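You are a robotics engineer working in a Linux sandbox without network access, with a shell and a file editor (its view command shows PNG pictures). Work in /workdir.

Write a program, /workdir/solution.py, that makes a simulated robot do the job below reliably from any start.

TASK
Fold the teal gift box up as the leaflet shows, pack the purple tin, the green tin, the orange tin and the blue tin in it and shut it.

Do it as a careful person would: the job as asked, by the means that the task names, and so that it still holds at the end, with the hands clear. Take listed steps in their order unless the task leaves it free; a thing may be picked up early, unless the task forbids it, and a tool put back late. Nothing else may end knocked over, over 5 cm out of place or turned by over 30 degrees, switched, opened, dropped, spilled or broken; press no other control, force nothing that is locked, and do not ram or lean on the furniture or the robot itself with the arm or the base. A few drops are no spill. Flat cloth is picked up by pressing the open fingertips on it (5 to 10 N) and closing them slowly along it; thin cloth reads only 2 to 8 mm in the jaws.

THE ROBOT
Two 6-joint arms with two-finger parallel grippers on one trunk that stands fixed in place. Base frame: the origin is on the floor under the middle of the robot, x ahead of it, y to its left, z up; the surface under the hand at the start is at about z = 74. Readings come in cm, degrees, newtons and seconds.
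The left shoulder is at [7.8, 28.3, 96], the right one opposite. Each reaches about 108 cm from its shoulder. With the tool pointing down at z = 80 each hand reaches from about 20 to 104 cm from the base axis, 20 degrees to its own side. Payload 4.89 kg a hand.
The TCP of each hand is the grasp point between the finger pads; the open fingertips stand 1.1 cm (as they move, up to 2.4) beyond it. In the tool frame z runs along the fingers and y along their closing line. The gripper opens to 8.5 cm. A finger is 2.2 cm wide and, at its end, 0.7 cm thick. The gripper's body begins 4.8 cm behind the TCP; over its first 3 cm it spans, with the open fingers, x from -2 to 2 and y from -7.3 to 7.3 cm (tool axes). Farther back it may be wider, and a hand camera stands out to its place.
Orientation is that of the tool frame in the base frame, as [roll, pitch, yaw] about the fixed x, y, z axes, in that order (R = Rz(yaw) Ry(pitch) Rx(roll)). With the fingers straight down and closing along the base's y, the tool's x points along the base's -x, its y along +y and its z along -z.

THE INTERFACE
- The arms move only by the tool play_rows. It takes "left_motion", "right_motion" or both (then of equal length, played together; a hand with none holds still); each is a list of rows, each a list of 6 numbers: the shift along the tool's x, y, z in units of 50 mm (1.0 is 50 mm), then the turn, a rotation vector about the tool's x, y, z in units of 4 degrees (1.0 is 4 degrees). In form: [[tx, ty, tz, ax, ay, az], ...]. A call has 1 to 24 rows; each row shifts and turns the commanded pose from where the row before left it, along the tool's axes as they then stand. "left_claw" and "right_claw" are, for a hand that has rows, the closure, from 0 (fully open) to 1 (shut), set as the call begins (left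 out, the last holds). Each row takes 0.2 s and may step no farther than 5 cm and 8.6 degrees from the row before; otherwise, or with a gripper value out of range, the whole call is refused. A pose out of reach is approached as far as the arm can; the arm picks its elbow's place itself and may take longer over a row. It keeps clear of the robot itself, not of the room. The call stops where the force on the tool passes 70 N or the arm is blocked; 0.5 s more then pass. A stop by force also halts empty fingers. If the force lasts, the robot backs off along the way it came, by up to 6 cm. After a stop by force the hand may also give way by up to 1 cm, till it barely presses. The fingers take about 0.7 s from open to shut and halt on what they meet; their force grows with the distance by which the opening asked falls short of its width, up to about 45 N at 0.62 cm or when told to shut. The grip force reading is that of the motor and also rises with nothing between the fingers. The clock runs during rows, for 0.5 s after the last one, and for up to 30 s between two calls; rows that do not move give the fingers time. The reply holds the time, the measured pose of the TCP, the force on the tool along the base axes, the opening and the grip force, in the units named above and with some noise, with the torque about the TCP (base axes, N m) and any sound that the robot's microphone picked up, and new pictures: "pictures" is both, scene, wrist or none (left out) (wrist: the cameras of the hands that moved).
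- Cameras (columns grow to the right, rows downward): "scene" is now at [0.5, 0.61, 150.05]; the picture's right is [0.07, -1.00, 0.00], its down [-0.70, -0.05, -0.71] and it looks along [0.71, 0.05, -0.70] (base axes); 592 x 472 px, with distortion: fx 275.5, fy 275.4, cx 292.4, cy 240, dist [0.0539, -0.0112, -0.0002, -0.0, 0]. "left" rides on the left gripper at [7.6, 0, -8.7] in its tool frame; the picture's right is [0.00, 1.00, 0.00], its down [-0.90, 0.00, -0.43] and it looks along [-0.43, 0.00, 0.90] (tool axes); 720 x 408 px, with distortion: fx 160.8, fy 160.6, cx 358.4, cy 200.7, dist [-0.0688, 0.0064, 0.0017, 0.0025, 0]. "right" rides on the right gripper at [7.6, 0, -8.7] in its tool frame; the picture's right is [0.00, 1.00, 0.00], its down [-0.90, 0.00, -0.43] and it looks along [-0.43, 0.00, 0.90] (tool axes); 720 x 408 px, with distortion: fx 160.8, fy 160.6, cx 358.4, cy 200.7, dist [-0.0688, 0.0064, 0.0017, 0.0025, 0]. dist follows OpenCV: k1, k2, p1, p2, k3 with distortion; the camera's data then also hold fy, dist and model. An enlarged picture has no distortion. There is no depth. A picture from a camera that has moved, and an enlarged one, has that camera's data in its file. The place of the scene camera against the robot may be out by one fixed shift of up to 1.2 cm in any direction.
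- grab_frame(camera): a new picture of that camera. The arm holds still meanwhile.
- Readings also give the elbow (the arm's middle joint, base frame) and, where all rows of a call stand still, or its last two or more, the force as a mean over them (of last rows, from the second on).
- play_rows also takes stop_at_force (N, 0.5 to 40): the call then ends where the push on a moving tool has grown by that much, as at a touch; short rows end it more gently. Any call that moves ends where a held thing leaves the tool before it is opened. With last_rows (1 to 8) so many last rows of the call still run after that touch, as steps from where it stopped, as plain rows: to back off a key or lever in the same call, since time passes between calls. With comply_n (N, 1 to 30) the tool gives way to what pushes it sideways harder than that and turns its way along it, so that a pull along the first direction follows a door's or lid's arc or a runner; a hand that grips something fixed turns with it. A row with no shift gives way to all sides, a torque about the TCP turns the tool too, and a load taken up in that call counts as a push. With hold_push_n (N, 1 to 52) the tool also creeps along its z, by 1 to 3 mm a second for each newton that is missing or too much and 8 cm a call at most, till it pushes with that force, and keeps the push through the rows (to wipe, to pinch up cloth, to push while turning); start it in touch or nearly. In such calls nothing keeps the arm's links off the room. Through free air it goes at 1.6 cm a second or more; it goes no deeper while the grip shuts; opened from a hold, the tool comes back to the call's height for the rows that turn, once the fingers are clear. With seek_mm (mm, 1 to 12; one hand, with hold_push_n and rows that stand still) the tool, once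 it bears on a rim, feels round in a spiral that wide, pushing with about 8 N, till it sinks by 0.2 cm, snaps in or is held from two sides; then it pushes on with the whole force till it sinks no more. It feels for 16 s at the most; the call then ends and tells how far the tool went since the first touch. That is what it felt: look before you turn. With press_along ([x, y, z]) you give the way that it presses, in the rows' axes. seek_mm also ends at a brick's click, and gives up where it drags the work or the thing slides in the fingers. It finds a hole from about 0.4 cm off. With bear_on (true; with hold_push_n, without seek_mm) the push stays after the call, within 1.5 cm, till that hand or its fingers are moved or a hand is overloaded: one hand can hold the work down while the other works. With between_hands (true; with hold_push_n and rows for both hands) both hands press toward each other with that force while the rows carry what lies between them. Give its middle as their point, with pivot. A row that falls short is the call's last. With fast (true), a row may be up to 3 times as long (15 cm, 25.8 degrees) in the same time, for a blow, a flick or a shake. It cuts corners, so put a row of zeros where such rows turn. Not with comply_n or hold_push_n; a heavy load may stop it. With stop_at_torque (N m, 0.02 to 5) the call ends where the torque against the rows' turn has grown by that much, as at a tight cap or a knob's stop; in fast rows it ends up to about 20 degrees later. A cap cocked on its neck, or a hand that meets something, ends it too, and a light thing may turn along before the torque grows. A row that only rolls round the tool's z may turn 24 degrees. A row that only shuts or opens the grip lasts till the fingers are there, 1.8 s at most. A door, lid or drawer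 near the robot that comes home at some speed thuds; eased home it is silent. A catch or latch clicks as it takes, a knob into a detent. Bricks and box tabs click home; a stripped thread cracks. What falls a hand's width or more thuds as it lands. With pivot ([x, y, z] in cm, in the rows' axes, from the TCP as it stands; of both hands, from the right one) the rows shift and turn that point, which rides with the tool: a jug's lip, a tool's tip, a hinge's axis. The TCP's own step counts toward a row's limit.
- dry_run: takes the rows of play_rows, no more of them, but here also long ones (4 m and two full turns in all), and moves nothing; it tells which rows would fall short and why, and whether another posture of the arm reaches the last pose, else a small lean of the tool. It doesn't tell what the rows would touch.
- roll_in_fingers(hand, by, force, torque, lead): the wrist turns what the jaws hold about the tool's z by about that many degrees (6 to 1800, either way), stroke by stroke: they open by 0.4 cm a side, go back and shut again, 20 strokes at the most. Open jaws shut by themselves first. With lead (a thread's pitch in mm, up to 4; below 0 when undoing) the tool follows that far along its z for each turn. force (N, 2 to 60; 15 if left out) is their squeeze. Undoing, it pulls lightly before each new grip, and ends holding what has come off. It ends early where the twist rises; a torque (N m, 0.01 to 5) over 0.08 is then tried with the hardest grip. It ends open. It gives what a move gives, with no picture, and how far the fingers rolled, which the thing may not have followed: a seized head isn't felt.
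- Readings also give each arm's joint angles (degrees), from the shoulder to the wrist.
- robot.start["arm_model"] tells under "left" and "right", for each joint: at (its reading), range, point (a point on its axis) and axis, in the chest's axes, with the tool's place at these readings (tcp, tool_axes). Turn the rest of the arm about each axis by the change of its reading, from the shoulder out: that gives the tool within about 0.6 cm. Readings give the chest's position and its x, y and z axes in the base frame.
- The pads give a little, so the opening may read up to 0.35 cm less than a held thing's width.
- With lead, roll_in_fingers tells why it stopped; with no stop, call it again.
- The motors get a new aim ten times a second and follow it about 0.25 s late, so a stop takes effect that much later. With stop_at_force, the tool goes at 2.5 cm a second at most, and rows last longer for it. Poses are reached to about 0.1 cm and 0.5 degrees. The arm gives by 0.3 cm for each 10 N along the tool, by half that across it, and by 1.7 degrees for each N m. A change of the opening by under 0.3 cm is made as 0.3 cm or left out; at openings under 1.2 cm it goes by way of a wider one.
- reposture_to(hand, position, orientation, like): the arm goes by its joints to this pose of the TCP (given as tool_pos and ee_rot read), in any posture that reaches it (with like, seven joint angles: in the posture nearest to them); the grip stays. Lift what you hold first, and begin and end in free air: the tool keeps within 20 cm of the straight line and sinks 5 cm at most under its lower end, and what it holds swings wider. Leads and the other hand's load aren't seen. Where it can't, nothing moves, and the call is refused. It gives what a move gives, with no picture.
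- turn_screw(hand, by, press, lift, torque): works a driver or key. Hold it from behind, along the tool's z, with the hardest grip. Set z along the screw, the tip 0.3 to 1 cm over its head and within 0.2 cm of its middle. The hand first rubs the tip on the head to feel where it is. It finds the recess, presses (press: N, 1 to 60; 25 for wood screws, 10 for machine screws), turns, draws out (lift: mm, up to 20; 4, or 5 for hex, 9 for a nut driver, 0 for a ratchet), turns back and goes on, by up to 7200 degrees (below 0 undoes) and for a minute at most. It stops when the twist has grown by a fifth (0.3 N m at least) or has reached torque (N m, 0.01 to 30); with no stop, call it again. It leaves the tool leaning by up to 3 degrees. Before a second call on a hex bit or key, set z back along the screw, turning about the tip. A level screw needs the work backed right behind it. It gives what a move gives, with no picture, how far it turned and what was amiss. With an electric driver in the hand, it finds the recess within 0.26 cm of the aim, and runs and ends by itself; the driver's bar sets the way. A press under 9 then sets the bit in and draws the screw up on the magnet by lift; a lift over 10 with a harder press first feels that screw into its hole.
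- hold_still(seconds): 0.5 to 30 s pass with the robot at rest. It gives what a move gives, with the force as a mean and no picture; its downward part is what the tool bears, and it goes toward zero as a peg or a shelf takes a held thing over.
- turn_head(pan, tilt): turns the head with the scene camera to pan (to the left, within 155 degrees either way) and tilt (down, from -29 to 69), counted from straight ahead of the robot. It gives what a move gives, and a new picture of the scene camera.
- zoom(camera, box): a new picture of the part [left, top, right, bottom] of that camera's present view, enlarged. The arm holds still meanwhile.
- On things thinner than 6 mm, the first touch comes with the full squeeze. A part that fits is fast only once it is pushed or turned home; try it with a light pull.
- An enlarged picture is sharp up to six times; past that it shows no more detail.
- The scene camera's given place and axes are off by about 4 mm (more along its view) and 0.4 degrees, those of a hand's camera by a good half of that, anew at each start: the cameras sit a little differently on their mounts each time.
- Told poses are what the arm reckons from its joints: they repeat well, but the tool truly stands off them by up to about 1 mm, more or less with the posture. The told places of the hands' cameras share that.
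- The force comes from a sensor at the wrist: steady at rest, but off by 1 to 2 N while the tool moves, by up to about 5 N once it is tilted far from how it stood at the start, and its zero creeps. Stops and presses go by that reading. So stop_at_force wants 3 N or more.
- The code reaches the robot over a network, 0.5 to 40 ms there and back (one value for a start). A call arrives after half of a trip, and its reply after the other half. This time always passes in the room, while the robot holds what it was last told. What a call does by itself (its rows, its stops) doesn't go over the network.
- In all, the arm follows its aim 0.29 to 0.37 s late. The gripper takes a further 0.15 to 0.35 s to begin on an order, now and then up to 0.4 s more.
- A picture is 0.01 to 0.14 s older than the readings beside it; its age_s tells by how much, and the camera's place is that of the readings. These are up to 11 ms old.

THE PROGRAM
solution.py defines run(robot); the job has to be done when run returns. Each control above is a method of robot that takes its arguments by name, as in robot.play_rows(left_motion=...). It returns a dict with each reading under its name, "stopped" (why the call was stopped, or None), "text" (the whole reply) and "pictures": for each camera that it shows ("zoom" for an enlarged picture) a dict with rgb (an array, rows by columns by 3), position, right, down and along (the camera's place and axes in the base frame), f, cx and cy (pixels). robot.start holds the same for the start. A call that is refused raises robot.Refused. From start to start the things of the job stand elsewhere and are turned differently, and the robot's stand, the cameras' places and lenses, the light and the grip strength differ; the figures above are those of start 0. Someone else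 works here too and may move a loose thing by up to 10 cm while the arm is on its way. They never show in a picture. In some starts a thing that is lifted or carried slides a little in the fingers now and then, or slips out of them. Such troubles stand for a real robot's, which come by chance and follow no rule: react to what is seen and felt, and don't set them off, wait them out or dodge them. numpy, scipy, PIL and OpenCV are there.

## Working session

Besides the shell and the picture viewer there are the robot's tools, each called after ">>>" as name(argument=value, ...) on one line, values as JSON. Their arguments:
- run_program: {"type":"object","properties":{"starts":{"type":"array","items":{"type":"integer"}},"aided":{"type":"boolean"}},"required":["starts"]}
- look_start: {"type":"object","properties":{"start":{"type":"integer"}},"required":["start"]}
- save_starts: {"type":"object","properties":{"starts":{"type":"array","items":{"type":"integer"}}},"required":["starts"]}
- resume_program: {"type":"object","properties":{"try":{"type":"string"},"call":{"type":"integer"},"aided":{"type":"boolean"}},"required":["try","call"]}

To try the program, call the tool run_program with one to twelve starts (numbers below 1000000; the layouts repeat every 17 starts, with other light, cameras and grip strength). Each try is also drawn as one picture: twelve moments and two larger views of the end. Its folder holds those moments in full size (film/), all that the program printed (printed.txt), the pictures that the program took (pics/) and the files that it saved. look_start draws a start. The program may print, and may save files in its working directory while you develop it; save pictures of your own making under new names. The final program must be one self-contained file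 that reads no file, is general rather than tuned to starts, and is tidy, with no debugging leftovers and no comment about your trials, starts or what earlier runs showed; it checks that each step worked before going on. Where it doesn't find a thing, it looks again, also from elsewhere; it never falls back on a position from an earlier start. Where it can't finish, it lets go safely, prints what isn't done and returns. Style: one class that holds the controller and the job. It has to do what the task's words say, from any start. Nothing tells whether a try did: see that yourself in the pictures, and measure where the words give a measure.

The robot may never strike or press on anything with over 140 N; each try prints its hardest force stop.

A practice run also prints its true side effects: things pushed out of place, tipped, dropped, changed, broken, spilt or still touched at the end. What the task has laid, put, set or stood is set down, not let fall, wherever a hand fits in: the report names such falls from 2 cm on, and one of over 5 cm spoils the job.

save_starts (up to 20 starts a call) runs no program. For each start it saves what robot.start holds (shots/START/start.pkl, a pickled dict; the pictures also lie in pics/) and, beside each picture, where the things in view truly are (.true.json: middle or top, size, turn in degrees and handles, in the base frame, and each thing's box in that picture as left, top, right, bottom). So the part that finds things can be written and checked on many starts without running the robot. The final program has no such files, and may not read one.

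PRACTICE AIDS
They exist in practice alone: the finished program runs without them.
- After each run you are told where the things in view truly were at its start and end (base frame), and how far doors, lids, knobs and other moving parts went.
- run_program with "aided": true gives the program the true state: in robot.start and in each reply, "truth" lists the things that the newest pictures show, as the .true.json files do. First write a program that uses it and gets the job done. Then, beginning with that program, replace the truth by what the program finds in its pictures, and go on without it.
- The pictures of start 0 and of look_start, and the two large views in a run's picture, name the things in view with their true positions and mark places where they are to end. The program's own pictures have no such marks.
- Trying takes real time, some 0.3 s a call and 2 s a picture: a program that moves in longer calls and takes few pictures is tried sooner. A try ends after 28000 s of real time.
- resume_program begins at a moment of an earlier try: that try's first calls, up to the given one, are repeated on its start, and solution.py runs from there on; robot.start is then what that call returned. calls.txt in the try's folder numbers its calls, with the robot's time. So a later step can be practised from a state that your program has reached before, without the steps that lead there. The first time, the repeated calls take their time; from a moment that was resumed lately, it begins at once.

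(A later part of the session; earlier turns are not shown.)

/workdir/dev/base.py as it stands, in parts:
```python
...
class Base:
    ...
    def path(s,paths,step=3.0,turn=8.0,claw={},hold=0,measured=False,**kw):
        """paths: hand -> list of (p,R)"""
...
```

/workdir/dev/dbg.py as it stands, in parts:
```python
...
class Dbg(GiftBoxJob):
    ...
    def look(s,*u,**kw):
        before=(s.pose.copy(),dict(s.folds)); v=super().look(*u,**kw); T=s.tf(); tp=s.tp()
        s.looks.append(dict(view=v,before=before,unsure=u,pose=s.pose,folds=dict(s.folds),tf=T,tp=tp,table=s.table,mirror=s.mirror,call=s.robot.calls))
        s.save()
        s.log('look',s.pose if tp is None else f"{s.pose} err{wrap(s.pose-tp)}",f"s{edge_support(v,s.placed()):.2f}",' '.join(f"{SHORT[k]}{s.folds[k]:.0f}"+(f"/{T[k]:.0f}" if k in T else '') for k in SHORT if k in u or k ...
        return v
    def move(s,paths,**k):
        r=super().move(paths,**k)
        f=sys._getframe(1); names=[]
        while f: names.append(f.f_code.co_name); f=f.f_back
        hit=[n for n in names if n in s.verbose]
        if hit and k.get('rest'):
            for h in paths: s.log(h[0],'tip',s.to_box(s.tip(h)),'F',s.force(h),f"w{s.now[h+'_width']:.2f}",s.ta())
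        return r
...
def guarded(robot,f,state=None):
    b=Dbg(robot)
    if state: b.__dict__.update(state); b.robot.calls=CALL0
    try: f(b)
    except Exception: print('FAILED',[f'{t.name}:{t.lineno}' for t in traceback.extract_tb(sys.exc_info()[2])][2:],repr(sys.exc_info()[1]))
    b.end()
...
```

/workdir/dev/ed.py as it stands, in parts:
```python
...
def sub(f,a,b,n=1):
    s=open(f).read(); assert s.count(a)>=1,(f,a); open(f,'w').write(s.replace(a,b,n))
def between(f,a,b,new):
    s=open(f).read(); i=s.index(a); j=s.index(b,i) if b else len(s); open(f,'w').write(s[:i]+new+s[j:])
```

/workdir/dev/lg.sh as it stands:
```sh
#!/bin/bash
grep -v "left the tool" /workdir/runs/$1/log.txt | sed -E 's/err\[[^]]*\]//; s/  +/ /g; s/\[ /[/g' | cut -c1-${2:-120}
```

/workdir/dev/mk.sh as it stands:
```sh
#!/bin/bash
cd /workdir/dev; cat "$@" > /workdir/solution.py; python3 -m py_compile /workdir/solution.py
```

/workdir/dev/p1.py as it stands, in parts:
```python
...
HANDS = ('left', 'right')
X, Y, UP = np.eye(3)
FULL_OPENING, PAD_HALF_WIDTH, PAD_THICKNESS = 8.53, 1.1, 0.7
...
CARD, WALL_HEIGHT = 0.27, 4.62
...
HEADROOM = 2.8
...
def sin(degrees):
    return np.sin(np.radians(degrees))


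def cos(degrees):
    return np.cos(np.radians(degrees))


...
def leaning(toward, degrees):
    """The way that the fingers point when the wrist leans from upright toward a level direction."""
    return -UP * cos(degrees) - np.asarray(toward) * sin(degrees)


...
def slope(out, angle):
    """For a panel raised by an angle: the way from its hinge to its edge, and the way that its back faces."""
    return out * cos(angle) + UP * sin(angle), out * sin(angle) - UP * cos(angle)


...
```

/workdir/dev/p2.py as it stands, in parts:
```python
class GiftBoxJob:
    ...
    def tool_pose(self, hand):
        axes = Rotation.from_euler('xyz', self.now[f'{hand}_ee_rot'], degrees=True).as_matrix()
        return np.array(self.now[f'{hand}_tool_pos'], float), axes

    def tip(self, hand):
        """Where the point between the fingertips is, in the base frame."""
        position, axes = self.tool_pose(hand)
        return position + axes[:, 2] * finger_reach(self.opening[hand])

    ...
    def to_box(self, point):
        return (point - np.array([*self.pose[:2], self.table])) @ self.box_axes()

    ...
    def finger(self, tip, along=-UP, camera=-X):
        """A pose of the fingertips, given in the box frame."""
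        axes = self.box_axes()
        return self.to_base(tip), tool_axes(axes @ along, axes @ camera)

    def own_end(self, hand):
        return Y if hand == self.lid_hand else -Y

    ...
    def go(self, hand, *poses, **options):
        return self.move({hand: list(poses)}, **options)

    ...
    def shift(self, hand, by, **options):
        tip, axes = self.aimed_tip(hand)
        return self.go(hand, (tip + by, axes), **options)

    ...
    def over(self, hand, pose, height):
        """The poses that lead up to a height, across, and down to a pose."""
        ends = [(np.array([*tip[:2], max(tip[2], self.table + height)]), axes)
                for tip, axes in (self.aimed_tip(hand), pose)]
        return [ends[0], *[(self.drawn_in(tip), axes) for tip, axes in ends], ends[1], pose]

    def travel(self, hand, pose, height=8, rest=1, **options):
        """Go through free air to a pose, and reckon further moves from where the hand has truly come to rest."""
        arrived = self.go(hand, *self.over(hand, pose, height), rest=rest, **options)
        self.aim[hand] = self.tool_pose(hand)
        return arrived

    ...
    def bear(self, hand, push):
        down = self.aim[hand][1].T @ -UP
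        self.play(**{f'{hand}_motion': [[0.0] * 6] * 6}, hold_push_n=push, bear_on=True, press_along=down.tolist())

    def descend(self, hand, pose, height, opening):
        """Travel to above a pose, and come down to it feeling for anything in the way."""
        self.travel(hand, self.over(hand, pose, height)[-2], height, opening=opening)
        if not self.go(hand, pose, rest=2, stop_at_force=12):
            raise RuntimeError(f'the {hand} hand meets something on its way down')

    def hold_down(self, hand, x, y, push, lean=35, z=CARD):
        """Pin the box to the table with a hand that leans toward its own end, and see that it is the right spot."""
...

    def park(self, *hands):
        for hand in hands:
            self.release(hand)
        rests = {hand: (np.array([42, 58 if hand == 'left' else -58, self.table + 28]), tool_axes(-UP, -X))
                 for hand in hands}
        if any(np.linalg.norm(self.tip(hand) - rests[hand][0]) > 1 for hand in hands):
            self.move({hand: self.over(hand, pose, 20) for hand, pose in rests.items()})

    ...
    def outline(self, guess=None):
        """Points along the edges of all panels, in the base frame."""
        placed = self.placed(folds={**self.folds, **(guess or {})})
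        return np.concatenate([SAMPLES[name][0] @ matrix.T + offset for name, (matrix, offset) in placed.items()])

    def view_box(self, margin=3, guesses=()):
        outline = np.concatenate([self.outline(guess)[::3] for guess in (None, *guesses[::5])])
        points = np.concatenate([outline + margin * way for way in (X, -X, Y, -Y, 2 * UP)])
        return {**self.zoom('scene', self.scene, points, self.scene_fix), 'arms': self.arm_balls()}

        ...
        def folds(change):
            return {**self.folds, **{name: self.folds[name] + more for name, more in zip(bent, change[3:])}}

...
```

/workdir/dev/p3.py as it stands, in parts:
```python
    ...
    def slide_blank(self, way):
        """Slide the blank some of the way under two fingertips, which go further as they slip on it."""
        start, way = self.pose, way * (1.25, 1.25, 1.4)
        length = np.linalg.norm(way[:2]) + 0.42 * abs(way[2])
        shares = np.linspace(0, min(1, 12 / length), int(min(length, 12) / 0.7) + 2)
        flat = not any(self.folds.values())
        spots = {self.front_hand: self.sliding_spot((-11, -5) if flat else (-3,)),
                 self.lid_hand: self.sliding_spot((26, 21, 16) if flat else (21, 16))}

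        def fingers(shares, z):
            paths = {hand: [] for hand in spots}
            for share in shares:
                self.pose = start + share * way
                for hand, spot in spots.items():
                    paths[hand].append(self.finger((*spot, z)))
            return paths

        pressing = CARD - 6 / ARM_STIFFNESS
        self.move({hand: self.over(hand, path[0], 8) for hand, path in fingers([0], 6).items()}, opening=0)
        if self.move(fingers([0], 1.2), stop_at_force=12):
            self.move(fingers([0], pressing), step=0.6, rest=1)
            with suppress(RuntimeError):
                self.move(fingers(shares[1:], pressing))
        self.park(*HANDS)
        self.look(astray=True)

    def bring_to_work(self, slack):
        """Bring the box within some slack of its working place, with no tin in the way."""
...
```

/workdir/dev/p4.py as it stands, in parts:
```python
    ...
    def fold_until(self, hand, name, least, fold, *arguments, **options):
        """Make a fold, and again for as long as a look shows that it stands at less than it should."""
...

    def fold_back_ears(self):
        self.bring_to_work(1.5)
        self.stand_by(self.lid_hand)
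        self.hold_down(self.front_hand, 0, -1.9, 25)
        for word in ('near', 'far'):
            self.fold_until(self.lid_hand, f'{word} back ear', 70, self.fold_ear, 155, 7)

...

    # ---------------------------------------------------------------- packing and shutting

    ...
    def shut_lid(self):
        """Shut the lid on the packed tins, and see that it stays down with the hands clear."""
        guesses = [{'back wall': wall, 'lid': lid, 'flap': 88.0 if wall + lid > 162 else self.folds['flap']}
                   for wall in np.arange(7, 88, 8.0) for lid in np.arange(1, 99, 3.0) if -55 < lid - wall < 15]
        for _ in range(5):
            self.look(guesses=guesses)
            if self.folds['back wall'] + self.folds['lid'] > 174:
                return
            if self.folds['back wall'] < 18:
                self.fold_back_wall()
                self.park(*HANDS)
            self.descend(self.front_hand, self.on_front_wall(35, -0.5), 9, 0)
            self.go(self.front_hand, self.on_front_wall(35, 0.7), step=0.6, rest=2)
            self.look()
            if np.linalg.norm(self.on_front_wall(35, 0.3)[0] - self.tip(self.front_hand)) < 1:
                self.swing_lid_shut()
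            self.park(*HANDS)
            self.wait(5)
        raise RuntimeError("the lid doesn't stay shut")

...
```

```bash
cd /workdir; ls runs | tail -8; ls runs/146_start27 | head; cat dev/dbg.py; dev/lg.sh 146_start27 150 | tail -60
```

```text
140_start352
141_start357
142_start357
143_start342
144_start351
145_start359
146_start27
146_start33
calls.txt
film
film.png
log.txt
looks.pkl
pics
printed.txt
solution.py
state120.pkl
state127.pkl


import pickle, time, traceback, sys
np.set_printoptions(precision=2, floatmode='fixed', suppress=True, linewidth=250)
SHORT={'near side':'nS','far side':'fS','near front ear':'nFe','far front ear':'fFe','front wall':'FW','wall top':'WT','inner wall':'IW','near back ear':'nBe','far back ear':'fBe','near wing':'nW','far wing':'fW','flap':'fl','back wall':'BW','lid':'lid'}
LOG=open('log.txt','w')
def say(*a): print(*a,file=LOG,flush=True)
class Spy:
    def __init__(s,robot):
        s.r=robot; s.truth={}; s.fresh=set(); s.calls=0; s.start=robot.start; s.Refused=robot.Refused; s.take(robot.start)
    def take(s,r):
        s.fresh=set()
        for t in r.get('truth',[]) or []:
            k=t['name'].replace('teal gift box ',''); s.truth[k]=t; s.fresh.add(k)
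        return r
    def __getattr__(s,k):
        def call(**a):
            s.calls+=1; r=s.take(getattr(s.r,k)(**a))
            if r.get('stopped') and 'as much as' not in r['stopped']: say('   STOP',s.calls,r['stopped'][11:62])
            if 'heard' in r['text']: say('   ',re.findall('heard.*',r['text']))
            if 'out of reach' in r['text']: say('   ',re.findall('.*out of reach.*',r['text']))
            return r
        return call
class Dbg(GiftBoxJob):
    verbose=()
    def __init__(s,robot):
        super().__init__(Spy(robot)); s.looks=[]
    def tf(s):
        T=s.robot.truth; out={}
        for k in SHORT:
            n=k.replace('near','left' if s.mirror>0 else 'right').replace('far','right' if s.mirror>0 else 'left').replace(' wing',' lid wing').replace('flap','lid flap')
            if n in T: out[k]=T[n]['now']
        return out
    def tp(s):
        t=s.robot.truth.get('teal gift box'); return None if t is None else np.array([*t['centre'][:2],t['yaw']+90])
    last={}
    def ta(s,every=False):
        T=s.tf(); out=' '.join(f"{SHORT[k]}{v:.0f}" for k,v in T.items() if (abs(v)>1.5 if every else abs(v-s.last.get(k,0))>1.5))
        Dbg.last={k:(v if abs(v-s.last.get(k,0))>1.5 else s.last.get(k,0)) for k,v in T.items()}; return out
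    def log(s,*a): say(f"[{s.robot.calls} {s.now['clock']:.0f}s]",*a)
    def save(s):
        st={k:v for k,v in s.__dict__.items() if k not in('robot','now','looks','verbose')}; st['scene']={**st['scene'],'rgb':np.zeros((472,592,0),np.uint8)}
        pickle.dump(st,open(f'state{s.robot.calls}.pkl','wb'))
    def look(s,*u,**kw):
        before=(s.pose.copy(),dict(s.folds)); v=super().look(*u,**kw); T=s.tf(); tp=s.tp()
        s.looks.append(dict(view=v,before=before,unsure=u,pose=s.pose,folds=dict(s.folds),tf=T,tp=tp,table=s.table,mirror=s.mirror,call=s.robot.calls))
        s.save()
        s.log('look',s.pose if tp is None else f"{s.pose} err{wrap(s.pose-tp)}",f"s{edge_support(v,s.placed()):.2f}",' '.join(f"{SHORT[k]}{s.folds[k]:.0f}"+(f"/{T[k]:.0f}" if k in T else '') for k in SHORT if k in u or k in (kw.get('guesses') or [{}])[0] or abs(s.folds[k]-T.get(k,s.folds[k]))>9))
        return v
    def move(s,paths,**k):
        r=super().move(paths,**k)
        f=sys._getframe(1); names=[]
        while f: names.append(f.f_code.co_name); f=f.f_back
        hit=[n for n in names if n in s.verbose]
        if hit and k.get('rest'):
            for h in paths: s.log(h[0],'tip',s.to_box(s.tip(h)),'F',s.force(h),f"w{s.now[h+'_width']:.2f}",s.ta())
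        return r
    def step(s,name,*a,**k):
        r=getattr(s,name)(*a,**k); s.save(); s.log('<<',name); return r
    def attempt(s,step):
        r=super().attempt(step); s.save(); s.log('<<',step.__name__,r); return r
    def let_go(s):
        e=sys.exc_info(); s.log('TROUBLE',[f'{t.name}:{t.lineno}' for t in traceback.extract_tb(e[2])][1:],repr(e[1])[:150]); super().let_go()
    def end(s):
        pickle.dump(s.looks,open('looks.pkl','wb')); s.log('end',s.ta(True)); print(s.ta(True))
def guarded(robot,f,state=None):
    b=Dbg(robot)
    if state: b.__dict__.update(state); b.robot.calls=CALL0
    try: f(b)
    except Exception: print('FAILED',[f'{t.name}:{t.lineno}' for t in traceback.extract_tb(sys.exc_info()[2])][2:],repr(sys.exc_info()[1]))
    b.end()
def _pick(s,c):
    r=GiftBoxJob.pick_tin(s,c); s.log('pick',c,s.tins[c][:2],r,r and s.now[r[0]+'_width']); return r
Dbg.pick_tin=_pick
def _crack(s,*a,**k):
    r=GiftBoxJob.crack(s,*a,**k); s.log('crack','FAIL' if r is None else f"felt {(r-a[1])@a[2]:.2f}",'F',s.force(a[0])); return r
Dbg.crack=_crack
def _wait(s,t):
    GiftBoxJob.wait(s,t); h=[h for h in HANDS if h not in s.holding_down][0]
    if s.verbose: s.log('held',t,'F',s.force(h),s.ta())
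Dbg.wait=_wait
STEPS=['survey','fold_tray','fold_back_ears','fold_back_wall','crease_lid','pack_tins','shut_lid']

def _tin(s,c):
    old=s.tins.get(c); r=GiftBoxJob.look_for_tin(s,c); t=s.robot.truth.get(c+' tin')
    if old is None or np.linalg.norm(r-old)>1.2 or (t and np.linalg.norm(r[:2]-t['centre'][:2])>.8): s.log('tin',c,r[:2],'true',t and t['centre'])
    return r
Dbg.look_for_tin=_tin
def _slide(s,w):
    s.log('slide',w); GiftBoxJob.slide_blank(s,w)
Dbg.slide_blank=_slide

_ft=find_tin; SC=[]
def find_tin(v,c,*a):
    r=_ft(v,c,*a); SC.append((c[0]+('h' if v['position'][2]<130 else 's'),round(r[1],2))); return r
_end=Dbg.end
def _e(s): s.log('scores',' '.join(f'{a}{b}' for a,b in SC if b>.2)); _end(s)
Dbg.end=_e

def _ex(s,h,c):
    f=GiftBoxJob.examine_tin(s,h,c); t=s.robot.truth.get(c+' tin')
    s.log('examine',c,None if f is None else (s.to_box(s.tins[c]),f),'err',t and s.tins[c]+1.1*UP-t['centre']); return f
Dbg.examine_tin=_ex
def _cg(s,h,c,p,g):
    r=GiftBoxJob.choose_grip(s,h,c,p,g)
    if r[0]!=15: s.log('grip',p,round(heading_of(r[1][:,0])),r[0])
    return r
Dbg.choose_grip=_cg
def _dw(s,h,p):
    GiftBoxJob.draw_from_walls(s,h,p); s.log('drawn',s.to_box(p),'tip',s.to_box(s.tip(h)),'F',s.force(h))
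Dbg.draw_from_walls=_dw
[17 35s] << survey True
[19 35s] tin purple [76.23 -33.64] true [76.1, -33.7, 75.1]
[20 35s] tin green [87.79 28.53] true [87.7, 28.7, 75.1]
[22 35s] tin orange [87.80 -34.69] true [87.8, -34.6, 75.1]
[23 35s] tin blue [90.71 18.56] true [90.6, 18.8, 75.1]
[23 35s] slide [-4.08 2.84 -7.85]
[30 52s] look [70.94 -6.91 90.94] s0.91 
[39 68s] look [70.94 -6.92 90.95] s0.82 
[45 84s] crack felt -0.19 F [10.85 -0.86 4.03]
[51 102s] held 8 F [7.32 0.07 5.94] fS142 fFe-16 fBe-16
[55 108s] look [70.97 -6.93 90.73] s0.82 fS86/84
[60 121s] crack felt -0.13 F [-13.50 -3.25 3.44]
[66 140s] held 8 F [-5.76 -0.40 7.59] nS140 fS84 nFe-13 fFe-3 nBe-13 fBe-3
[70 145s] look [71.46 -6.90 91.39] s0.84 nS81/83
[73 156s] held 3 F [-0.81 -0.19 0.60] nS83 fS80 nFe-1 fFe160 nBe-1
[76 162s] look [71.47 -6.91 91.26] s0.83 fFe93/92
[79 172s] held 3 F [0.52 0.05 -0.03] nS79 nFe161 fFe92
[82 177s] look [71.50 -6.91 91.20] s0.84 nFe96/93
[88 191s] crack felt -0.26 F [-1.21 -10.18 6.57]
[95 212s] held 3 F [-4.50 -1.35 34.40] nS91 fS91 nFe109 fFe109 FW82 WT96 IW5
 ['heard: click, click']
[120 258s] look [71.49 -6.94 90.84] s0.82 
[120 258s] << fold_tray True
[127 275s] look [71.46 -6.88 90.84] s0.90 
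[130 286s] held 3 F [1.13 -0.27 -0.20] nS89 fS89 nFe90 fFe90 FW89 WT90 IW89 nBe151
[133 292s] look [71.51 -6.87 90.84] s0.90 nBe84/87
[136 303s] held 3 F [-0.47 -0.39 -0.03] nBe87 fBe149
[139 309s] look [71.54 -6.87 90.90] s0.90 fBe87/85
[139 309s] << fold_back_ears True
[146 322s] look [71.51 -6.90 90.83] s0.89 
[151 334s] crack felt 0.09 F [-0.04 12.41 7.61]
[158 348s] look [71.53 -6.92 90.74] s0.88 fl29/30
[165 360s] look [71.58 -6.90 90.72] s0.90 
[166 364s] l tip [-0.06 31.44 3.46] F [2.17 -2.13 1.20] w7.48 fBe85 fl30
[167 365s] l tip [0.03 28.55 3.49] F [2.28 -1.93 1.10] w7.48 
[169 372s] l tip [0.15 3.68 25.17] F [2.78 -1.43 1.57] w7.48 nBe89 fl33 BW84
[172 379s] look [71.68 -6.94 90.66] s0.88 BW34/34
[172 379s] << fold_back_wall
[178 392s] look [71.77 -6.81 90.84] s0.87 BW0/28
[179 392s] look [71.77 -6.80 90.83] s0.87 BW0/28
[184 406s] crack felt -0.15 F [12.41 -0.49 5.01]
[188 422s] held 8 F [3.30 0.68 3.91] nBe86 fW163 fl30 BW28
[192 427s] look [71.79 -6.79 90.86] s0.88 fW99/97 BW0/28
[198 442s] crack felt -0.17 F [-17.97 1.47 7.07]
[202 458s] held 8 F [-2.17 -0.01 4.76] nW165 fW97
[206 464s] look [71.89 -6.80 90.61] s0.87 nW98/98 BW0/28
[213 480s] look [71.90 -6.83 90.58] s0.88 fl51/50 BW0/28
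[219 490s] look [71.87 -6.89 90.43] s0.90 
[220 490s] look [71.87 -6.89 90.43] s0.90 BW25/26
[220 490s] << crease_lid
[220 490s] scores ps0.66 gs0.69 os0.73 bs0.64 ps0.7 gs0.72 os0.76 bs0.7
[220 490s] end nS89 fS89 nFe90 fFe90 FW89 WT90 IW89 nBe86 fBe85 nW98 fW97 fl50 BW26
```

```bash
cd /workdir; diff dev/old/v7/p4.py dev/p4.py; diff dev/old/v7/p1.py dev/p1.py
```

```text
219,227d218
<     def crease_lid(self):
<         """Crease the lid's wings and flap while the table still backs them. The flap is left springy."""
<         self.bring_to_work(1.5)
<         self.stand_by(self.lid_hand)
<         self.hold_down(self.front_hand, 0, 17.5, 48, lean=30)
<         for word in ('far', 'near'):
<             self.fold_until(self.lid_hand, f'{word} wing', 87, self.fold_over, 23, 167, 8)
<         self.fold_until(self.lid_hand, 'flap', 35, self.fold_over, 0, 100, 0)
< 
229,249c220,233
<         """Pinch the near wing and swing the back wall upright, with the lid on it."""
<         up_wing = slope(-X, self.folds['near wing'])[0]
<         back = Y * cos(45) + up_wing * sin(45)
<         rest = self.folds[name]
< 
<         def pinch(angle, away=0):
<             swing = turned(X * angle)
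<             tip = swing @ (np.array([-7.75, 13.85, 0]) + up_wing * 1.5 + back * away) + (0, 8.65, CARD / 2)
<             return self.finger(tip, swing @ -back, swing @ Y)
< 
<         self.travel(hand, pinch(rest, 7), 7, opening=3.4)
<         if not self.go(hand, pinch(rest), rest=2, stop_at_force=12):
<             return
<         self.go(hand, pinch(rest), opening=0, rest=4)
<         with suppress(RuntimeError):
<             if self.now[f'{hand}_width'] > CARD / 2:
<                 self.go(hand, *map(pinch, np.linspace(rest, 92, 12)), rest=5)
<         self.go(hand, *map(pinch, (74, 66, 58, 50, 42)))
<         self.go(hand, pinch(42), opening=3.4, rest=3)
<         self.go(hand, pinch(42, 7))
<         self.folds[name] = 31.0
---
>         """Hook one pad under the flap and swing the back wall upright, with the lid on it."""
>         rest, lid, flap = self.folds[name], self.folds['lid'], self.folds['flap']
> 
>         def hook(wall, sag=0, by=(0, 0, 0)):
>             along, behind = slope(Y, wall + lid + sag + flap)
>             crease = np.array([0, 8.65, CARD / 2]) + 4.35 * slope(Y, wall)[0] + 16.25 * slope(Y, wall + lid + sag)[0]
>             return self.finger(crease + 2 * along + CARD / 2 * behind + 3.75 * slope(Y, 135)[0] + by, leaning(Y, 45))
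> 
>         height = self.outline()[:, 2].max() - self.table + 4
>         self.travel(hand, hook(rest, by=(0, 3, -0.2)), height, opening=7.5)
>         self.go(hand, hook(rest, by=(0, 0.2, -0.2)), step=1, rest=1)
>         self.go(hand, *[hook(wall, 10) for wall in np.linspace(rest, 86, 12)], step=2.5, rest=5)
>         self.go(hand, *map(hook, np.linspace(86, 30, 8)), hook(30, by=(0, 5, 3)), step=3)
>         self.folds[name] = 33.0
251a236,241
>         """Turn the flap up a little to have something to lift the lid by, and raise the back wall with it."""
>         if self.folds['flap'] < 24:
>             self.bring_to_work(1.5)
>             self.stand_by(self.lid_hand)
>             self.hold_down(self.front_hand, 0, 17.5, 48, lean=30)
>             self.fold_until(self.lid_hand, 'flap', 24, self.fold_over, 0, 65, 0)
253c243
<         self.hold_down(self.front_hand, 2, -8.35, 10, lean=45, z=WALL_HEIGHT)
---
>         self.hold_down(self.front_hand, 0, -1.9, 25)
255a246,258
>     def crease_lid(self):
>         """Lay the lid back, which tips the tray, and crease its wings and flap against the table."""
>         self.stand_by(self.lid_hand, 18)
>         self.folds.update({'floor': 25.0, 'back wall': 0.0, 'lid': 0.0})
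>         self.hold_down(self.front_hand, 0, 17.5, 48, lean=30)
>         self.look('floor')
>         for word in ('far', 'near'):
>             self.fold_until(self.lid_hand, f'{word} wing', 87, self.fold_over, 23, 167, 8)
>         self.fold_until(self.lid_hand, 'flap', 42, self.fold_over, 0, 100, 0)
>         self.folds.update({'floor': 0.0, 'back wall': 28.0})
>         self.hold_down(self.front_hand, 0, -1.9, 10)
>         self.look('back wall')
> 
396d398
<             "creasing the lid's wings and flap": self.crease_lid,
397a400
>             "creasing the lid's wings and flap": self.crease_lid,
38c38,41
<     """name -> (parent, point on the hinge, way out from the hinge, outline) in the flat blank."""
---
>     """name -> (parent, point on the hinge, way out from the hinge, outline) in the flat blank.
> 
>     The floor and the back wall have no parent: either can rise from the table about the crease between them.
>     """
43c46
<         'floor': (None, (0, 0), (0, 1), across(-8.65, 8.1, 8.65, 8.1)),
---
>         'floor': (None, (0, 8.65), (0, -1), across(-8.65, 8.1, 8.65, 8.1)),
47c50
<         'back wall': ('floor', (0, 8.65), (0, 1), across(8.65, 8.2, 13.0, 8.2)),
---
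>         'back wall': (None, (0, 8.65), (0, 1), across(8.65, 8.2, 13.0, 8.2)),
69c72
<     hinges = [p[1:3] for key, p in PANELS.items() if p[0] and name in (key, p[0])]
---
>     hinges = [p[1:3] for key, p in PANELS.items() if name in (key, p[0])]
190c193
<     placed = {'floor': (axes, np.array([pose[0], pose[1], table + CARD / 2]))}
---
>     flat, placed = (axes, np.array([pose[0], pose[1], table + CARD / 2])), {}
192,196c195,198
<         if parent:
<             matrix, offset = placed[parent]
<             fold = turned(np.array([out[1], -out[0], 0]) * folds[name])
<             hinge = np.array([*hinge, 0])
<             placed[name] = (matrix @ fold, offset + matrix @ (hinge - fold @ hinge))
---
>         matrix, offset = placed.get(parent, flat)
>         fold = turned(np.array([out[1], -out[0], 0]) * folds[name])
>         hinge = np.array([*hinge, 0])
>         placed[name] = (matrix @ fold, offset + matrix @ (hinge - fold @ hinge))
```

View /workdir/runs/146_start27/film.png

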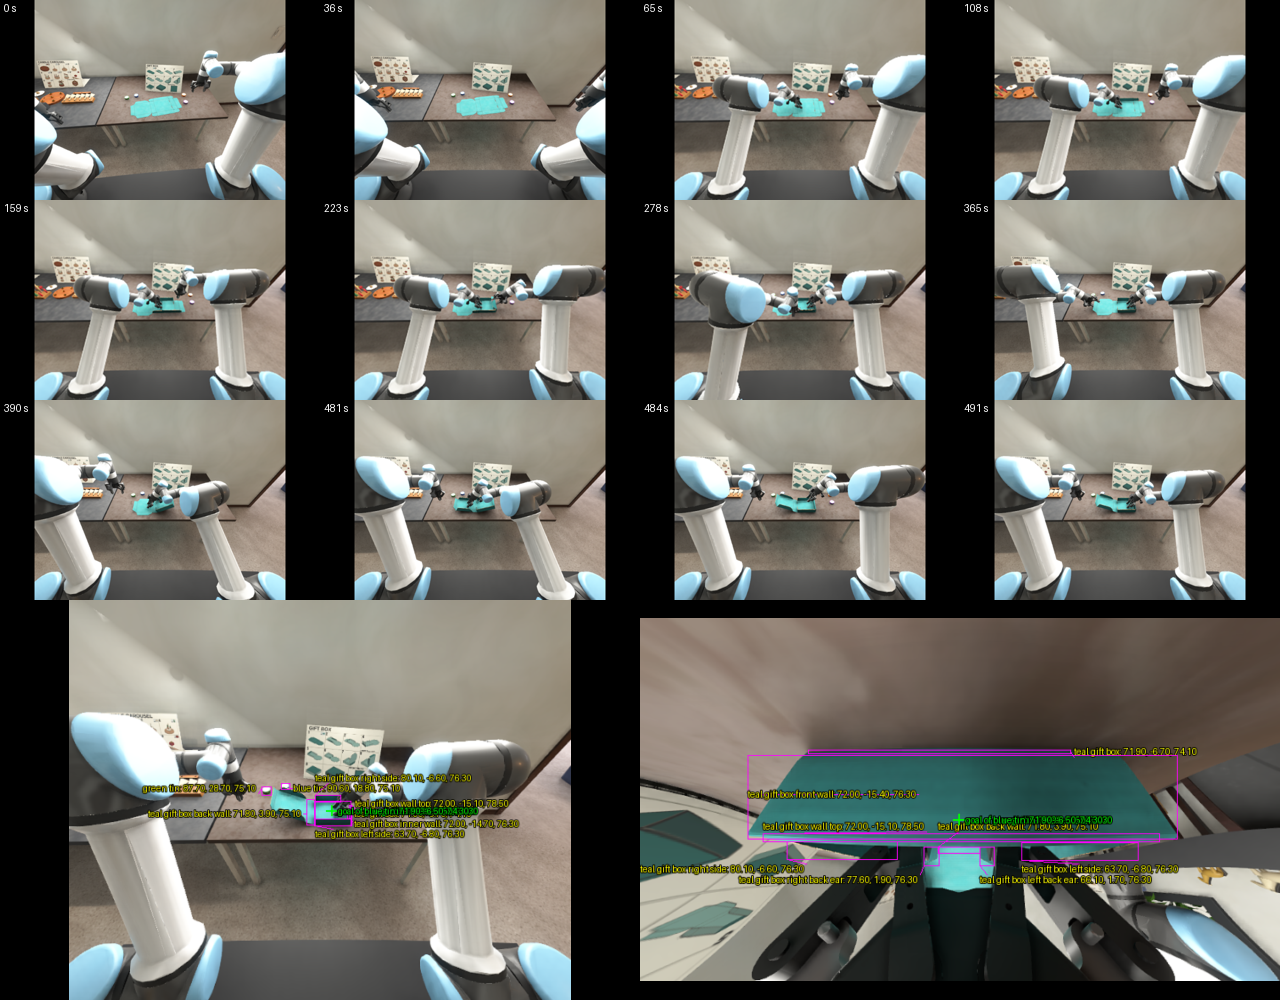

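```bash
cd /workdir; ls runs/146_start27/pics | tail -40; sed -n 160,225p runs/146_start27/calls.txt | cut -c1-110; cat dev/m.py
```

```text
202_scene.json
202_scene.png
203_scene.json
203_scene.png
204_scene.json
204_scene.png
206_zoom.json
206_zoom.png
208_scene.json
208_scene.png
209_scene.json
209_scene.png
210_scene.json
210_scene.png
211_scene.json
211_scene.png
212_zoom.json
212_zoom.png
213_zoom.json
213_zoom.png
227_zoom.json
227_zoom.png
243_zoom.json
243_zoom.png
250_zoom.json
250_zoom.png
251_scene.json
251_scene.png
252_scene.json
252_scene.png
253_scene.json
253_scene.png
254_scene.json
254_scene.png
255_scene.json
255_scene.png
256_zoom.json
256_zoom.png
257_zoom.json
257_zoom.png
160 351.0 s play_rows
161 351.8 s play_rows
162 354.4 s play_rows
163 358.6 s play_rows
164 360.4 s play_rows
165 360.5 s zoom
166 363.6 s play_rows
167 365.0 s play_rows
168 370.5 s play_rows
169 372.1 s play_rows
170 376.3 s play_rows
171 379.2 s play_rows
172 379.2 s zoom
173 381.8 s play_rows
174 382.8 s play_rows
175 385.6 s play_rows
176 389.8 s play_rows
177 391.6 s play_rows
178 391.7 s zoom
179 391.9 s zoom
180 396.9 s play_rows
181 398.7 s play_rows
182 401.6 s play_rows
183 403.8 s play_rows
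184 405.8 s play_rows
185 409.0 s play_rows
186 410.4 s play_rows
187 413.3 s play_rows
188 421.8 s hold_still
189 423.6 s play_rows
190 424.4 s play_rows
191 427.3 s play_rows
192 427.3 s zoom
193 432.1 s play_rows
194 434.0 s play_rows
195 436.8 s play_rows
196 439.0 s play_rows
197 440.4 s play_rows
198 442.4 s play_rows
199 445.7 s play_rows
200 447.1 s play_rows
201 449.9 s play_rows
202 458.5 s hold_still
203 460.3 s play_rows
204 461.1 s play_rows
205 463.7 s play_rows
206 463.8 s zoom
207 468.6 s play_rows
208 470.0 s play_rows
209 472.8 s play_rows
210 474.7 s play_rows
211 475.5 s play_rows
212 479.7 s play_rows
213 479.7 s zoom
214 481.0 s play_rows
215 481.8 s play_rows
216 484.4 s play_rows
217 488.6 s play_rows
218 490.5 s play_rows
219 490.5 s zoom
220 490.7 s zoom
#!/usr/bin/env python3
"""montage: m.py out cols scale files..."""
import sys
from PIL import Image, ImageDraw
out,cols,sc=sys.argv[1],int(sys.argv[2]),float(sys.argv[3]); fs=sys.argv[4:]
ims=[Image.open(f).convert('RGB') for f in fs]
ims=[i.resize((int(i.width*sc),int(i.height*sc)),Image.LANCZOS) for i in ims]
w=max(i.width for i in ims);h=max(i.height for i in ims)
W=Image.new('RGB',(w*cols,h*((len(ims)+cols-1)//cols)))
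for k,(i,f) in enumerate(zip(ims,fs)):
    W.paste(i,((k%cols)*w,(k//cols)*h)); ImageDraw.Draw(W).text(((k%cols)*w+3,(k//cols)*h+3),f.split('/')[-1],fill=(255,255,0))
W.save(out)
```

```bash
cd /workdir/runs/146_start27/pics; ls *_zoom.png | tail -10; python3 /workdir/dev/m.py /workdir/pics/a.png 3 0.7 $(ls *_zoom.png | tail -9)
```

```text
192_zoom.png
199_zoom.png
206_zoom.png
212_zoom.png
213_zoom.png
227_zoom.png
243_zoom.png
250_zoom.png
256_zoom.png
257_zoom.png
```

View /workdir/pics/a.png

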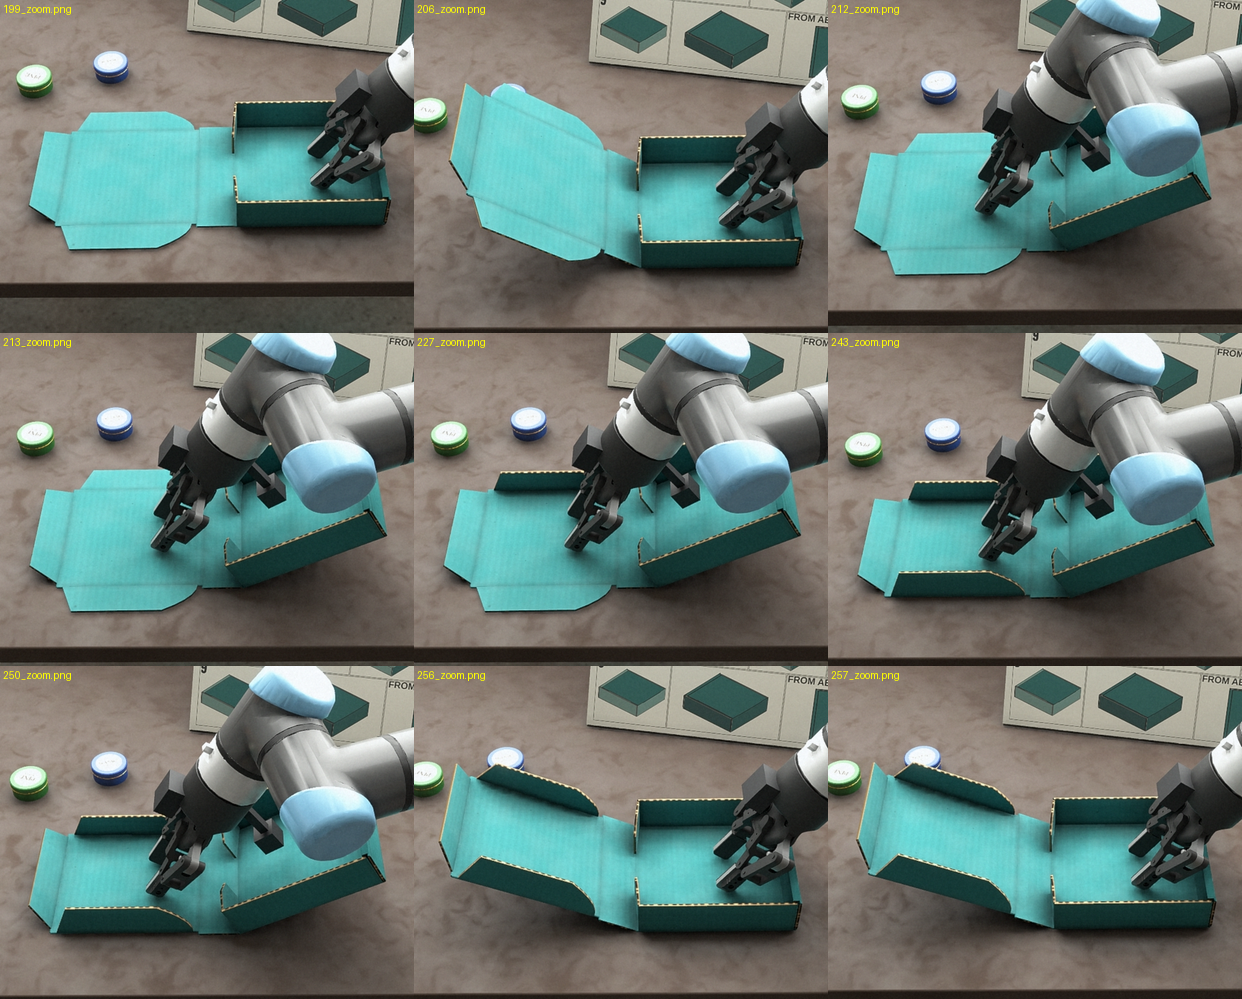

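```bash
cd /workdir; grep -ho " fl[0-9]*/[0-9]*" runs/09[126]_*/log.txt | tr -d ' fl' | awk -F/ '$2>35 && $2<70{print $1-$2}' | sort -n | uniq -c | tr '\n' ';'; echo; grep -n "hold_down\|stand_by(.*,\|outline()\[:, 2\]" dev/p[234].py; cat dev/ed.py
```

```text
      2 -3;      5 -2;     30 -1;     12 0;      2 11;
dev/p2.py:145:    def hold_down(self, hand, x, y, push, lean=35, z=CARD):
dev/p2.py:163:    def stand_by(self, hand, height=10):
dev/p4.py:186:                self.hold_down(self.lid_hand, 0, 5.4, 48)
dev/p4.py:205:        self.hold_down(self.lid_hand, 0, 5.4, 48)
dev/p4.py:215:        self.hold_down(self.front_hand, 0, -1.9, 25)
dev/p4.py:228:        height = self.outline()[:, 2].max() - self.table + 4
dev/p4.py:240:            self.hold_down(self.front_hand, 0, 17.5, 48, lean=30)
dev/p4.py:243:        self.hold_down(self.front_hand, 0, -1.9, 25)
dev/p4.py:248:        self.stand_by(self.lid_hand, 18)
dev/p4.py:250:        self.hold_down(self.front_hand, 0, 17.5, 48, lean=30)
dev/p4.py:256:        self.hold_down(self.front_hand, 0, -1.9, 10)
dev/p4.py:274:            height = self.outline()[:, 2].max() - self.table + HEADROOM
dev/p4.py:327:        height = self.outline()[:, 2].max() - self.table + 3
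import re
def sub(f,a,b,n=1):
    s=open(f).read(); assert s.count(a)>=1,(f,a); open(f,'w').write(s.replace(a,b,n))
def between(f,a,b,new):
    s=open(f).read(); i=s.index(a); j=s.index(b,i) if b else len(s); open(f,'w').write(s[:i]+new+s[j:])
```

```bash
cd /workdir/dev; cat > /tmp/e.py <<'EOF'
import sys; sys.path.insert(0,'/workdir/dev')
from ed import *
between('p2.py','    def hold_down(','    def park(','''    def hold_down(self, hand, y, push, lean=35):
        """Pin the box to the table with a hand that leans toward its own end, and see that it is the right spot.

        Once the back wall is creased, pinning the lid tips the tray up for as long as it lasts.
        """
        own = self.own_end(hand)
        spot = np.array([0, y, CARD + 0.15]) + PAD_HALF_WIDTH * (UP * sin(lean) - own * cos(lean))
        self.release(hand)
        self.descend(hand, self.finger(spot, leaning(own, lean), own), 9, 4.5)
        self.bear(hand, push)
        self.holding_down[hand] = push
        if y > 8.65:
            self.folds.update({'floor': 0.82 * self.folds['back wall'], 'back wall': 0.0})
        self.look()
        if np.linalg.norm(self.to_box(self.tip(hand)) - spot) > 1.5:
            raise RuntimeError('the box has been moved')

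    def release(self, hand):
        if self.holding_down.pop(hand, None):
            self.folds.update({'floor': 0.0, 'back wall': self.folds['back wall'] + self.folds['floor']})
            self.aim[hand] = self.tool_pose(hand)
            self.shift(hand, UP * 4, rest=1)
            self.aim[hand] = self.tool_pose(hand)

    def stand_by(self, hand):
        """Take a hand out of the scene camera's view, beyond its own end of the box."""
        self.release(hand)
        self.travel(hand, self.finger((-3, 42 if hand == self.lid_hand else -29, 12)), 10)

''')
sub('p2.py','''    def view_box(''','''    def box_height(self):
        return self.outline()[:, 2].max() - self.table

    def view_box(''')
sub('p4.py','self.hold_down(self.lid_hand, 0, 5.4, 48)','self.hold_down(self.lid_hand, 5.4, 48)',2)
between('p4.py','    def fold_back_ears(','    # ---------------------------------------------------------------- packing','''    def pin_floor(self):
        self.bring_to_work(1.5)
        self.stand_by(self.lid_hand)
        self.hold_down(self.front_hand, -1.9, 25)

    def pin_lid(self):
        self.bring_to_work(1.5)
        self.stand_by(self.lid_hand)
        self.hold_down(self.front_hand, 17.5, 48, lean=30)

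    def fold_back_ears(self):
        """The leaflet's step 6."""
        self.pin_floor()
        for word in ('near', 'far'):
            self.fold_until(self.lid_hand, f'{word} back ear', 70, self.fold_ear, 155, 7)

    def swing_lid_up(self, hand, name):
        """Hook one pad under the flap and swing the back wall upright, with the lid on it."""
        rest, flap = self.folds[name], self.folds['flap']

        def hook(wall, bend=0, by=(0, 0, 0)):
            along, behind = slope(Y, wall + bend + flap)
            crease = np.array([0, 8.65, CARD / 2]) + 4.35 * slope(Y, wall)[0] + 16.25 * slope(Y, wall + bend)[0]
            return self.finger(crease + 2 * along + CARD / 2 * behind + 3.75 * slope(Y, 135)[0] + by, leaning(Y, 45))

        self.travel(hand, hook(rest, by=(0, 3, -0.2)), self.box_height() + 4, opening=7.5)
        self.go(hand, hook(rest, by=(0, 0.2, -0.2)), step=1, rest=1)
        self.go(hand, *[hook(wall, 10) for wall in np.linspace(rest, 86, 12)], step=2.5, rest=5)
        self.go(hand, *map(hook, np.linspace(86, 30, 8)), hook(30, by=(0, 5, 3)), step=3)
        self.folds[name] = 33.0

    def fold_back_wall(self):
        """The leaflet's step 7. The flap is turned up a little first, to have something to lift the lid by."""
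        self.pin_lid()
        self.fold_until(self.lid_hand, 'flap', 24, self.fold_over, 0, 65, 0)
        self.pin_floor()
        self.fold_until(self.lid_hand, 'back wall', 20, self.swing_lid_up)

    def fold_wings_and_flap(self):
        """The leaflet's step 8, with the lid laid back on the table. The flap is left springy, to hold the lid shut."""
        self.pin_lid()
        for word in ('far', 'near'):
            self.fold_until(self.lid_hand, f'{word} wing', 87, self.fold_over, 23, 167, 8)
        self.fold_until(self.lid_hand, 'flap', 39, self.fold_over, 0, 100, 0)

''')
sub('p4.py','height = self.outline()[:, 2].max() - self.table + HEADROOM','height = self.box_height() + HEADROOM')
sub('p4.py','height = self.outline()[:, 2].max() - self.table + 3','height = self.box_height() + 3')
sub('p4.py','''            if self.folds['back wall'] < 18:
                self.fold_back_wall()
                self.park(*HANDS)
''','')
sub('p4.py','for wall in np.arange(7, 88, 8.0)','for wall in np.arange(15, 88, 8.0)')
sub('p4.py','''"creasing the lid's wings and flap": self.crease_lid,''','''"folding the lid's wings and flap": self.fold_wings_and_flap,''')
sub('p3.py','self.move({hand: self.over(hand, path[0], 8) for hand, path in fingers([0], 6).items()}, opening=0)',
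'''height = max(8, self.box_height() + 3)
        self.move({hand: self.over(hand, path[0], height) for hand, path in fingers([0], 6).items()}, opening=0)''')
sub('dbg.py',"'crease_lid'","'fold_wings_and_flap'")
EOF
python3 /tmp/e.py; grep -n "crease_lid" *.py; sed -n '/def slide_blank/,$p' p3.py
```

```text
r.py:4:    return GiftBoxJob.play(s,**a,pictures='scene' if 'swing_lid_up' in n or 'hold_down' in n and 'crease_lid' in n else 'none')
r.py:11:        b.step('fold_back_wall'); b.step('crease_lid')
    def slide_blank(self, way):
        """Slide the blank some of the way under two fingertips, which go further as they slip on it."""
        start, way = self.pose, way * (1.25, 1.25, 1.4)
        length = np.linalg.norm(way[:2]) + 0.42 * abs(way[2])
        shares = np.linspace(0, min(1, 12 / length), int(min(length, 12) / 0.7) + 2)
        flat = not any(self.folds.values())
        spots = {self.front_hand: self.sliding_spot((-11, -5) if flat else (-3,)),
                 self.lid_hand: self.sliding_spot((26, 21, 16) if flat else (21, 16))}

        def fingers(shares, z):
            paths = {hand: [] for hand in spots}
            for share in shares:
                self.pose = start + share * way
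                for hand, spot in spots.items():
                    paths[hand].append(self.finger((*spot, z)))
            return paths

        pressing = CARD - 6 / ARM_STIFFNESS
        height = max(8, self.box_height() + 3)
        self.move({hand: self.over(hand, path[0], height) for hand, path in fingers([0], 6).items()}, opening=0)
        if self.move(fingers([0], 1.2), stop_at_force=12):
            self.move(fingers([0], pressing), step=0.6, rest=1)
            with suppress(RuntimeError):
                self.move(fingers(shares[1:], pressing))
        self.park(*HANDS)
        self.look(astray=True)

    def bring_to_work(self, slack):
        """Bring the box within some slack of its working place, with no tin in the way."""
        for _ in range(15):
            way = self.way_to_go()
            if abs(self.depth(self.to_base((0, 23, 0))) - self.depth(self.pose) - 0.45) < 2.1 * slack:
                way[2] = 0
            there = not way[2] and abs(self.depth(self.pose) - WORK_DEPTH) < slack and np.linalg.norm(way) < 5 * slack
            if there and self.holding_down:
                return
            self.park(*HANDS)
            if self.clear_the_way():
                self.look()
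            elif there:
                return
            else:
                self.slide_blank(way)
        raise RuntimeError("the blank doesn't slide to its working place")
```

```bash
cd /workdir/dev; cat > r.py <<'EOF'
def run(robot):
    def f(b):
        b.verbose=('swing_lid_up','swing_lid_shut')
        b.run()
    guarded(robot,f)
EOF
./mk.sh p1.py p2.py p3.py p4.py dbg.py r.py; awk 'length>120{print FILENAME":"FNR}' p[1-5].py
```

```text
(no output)
```

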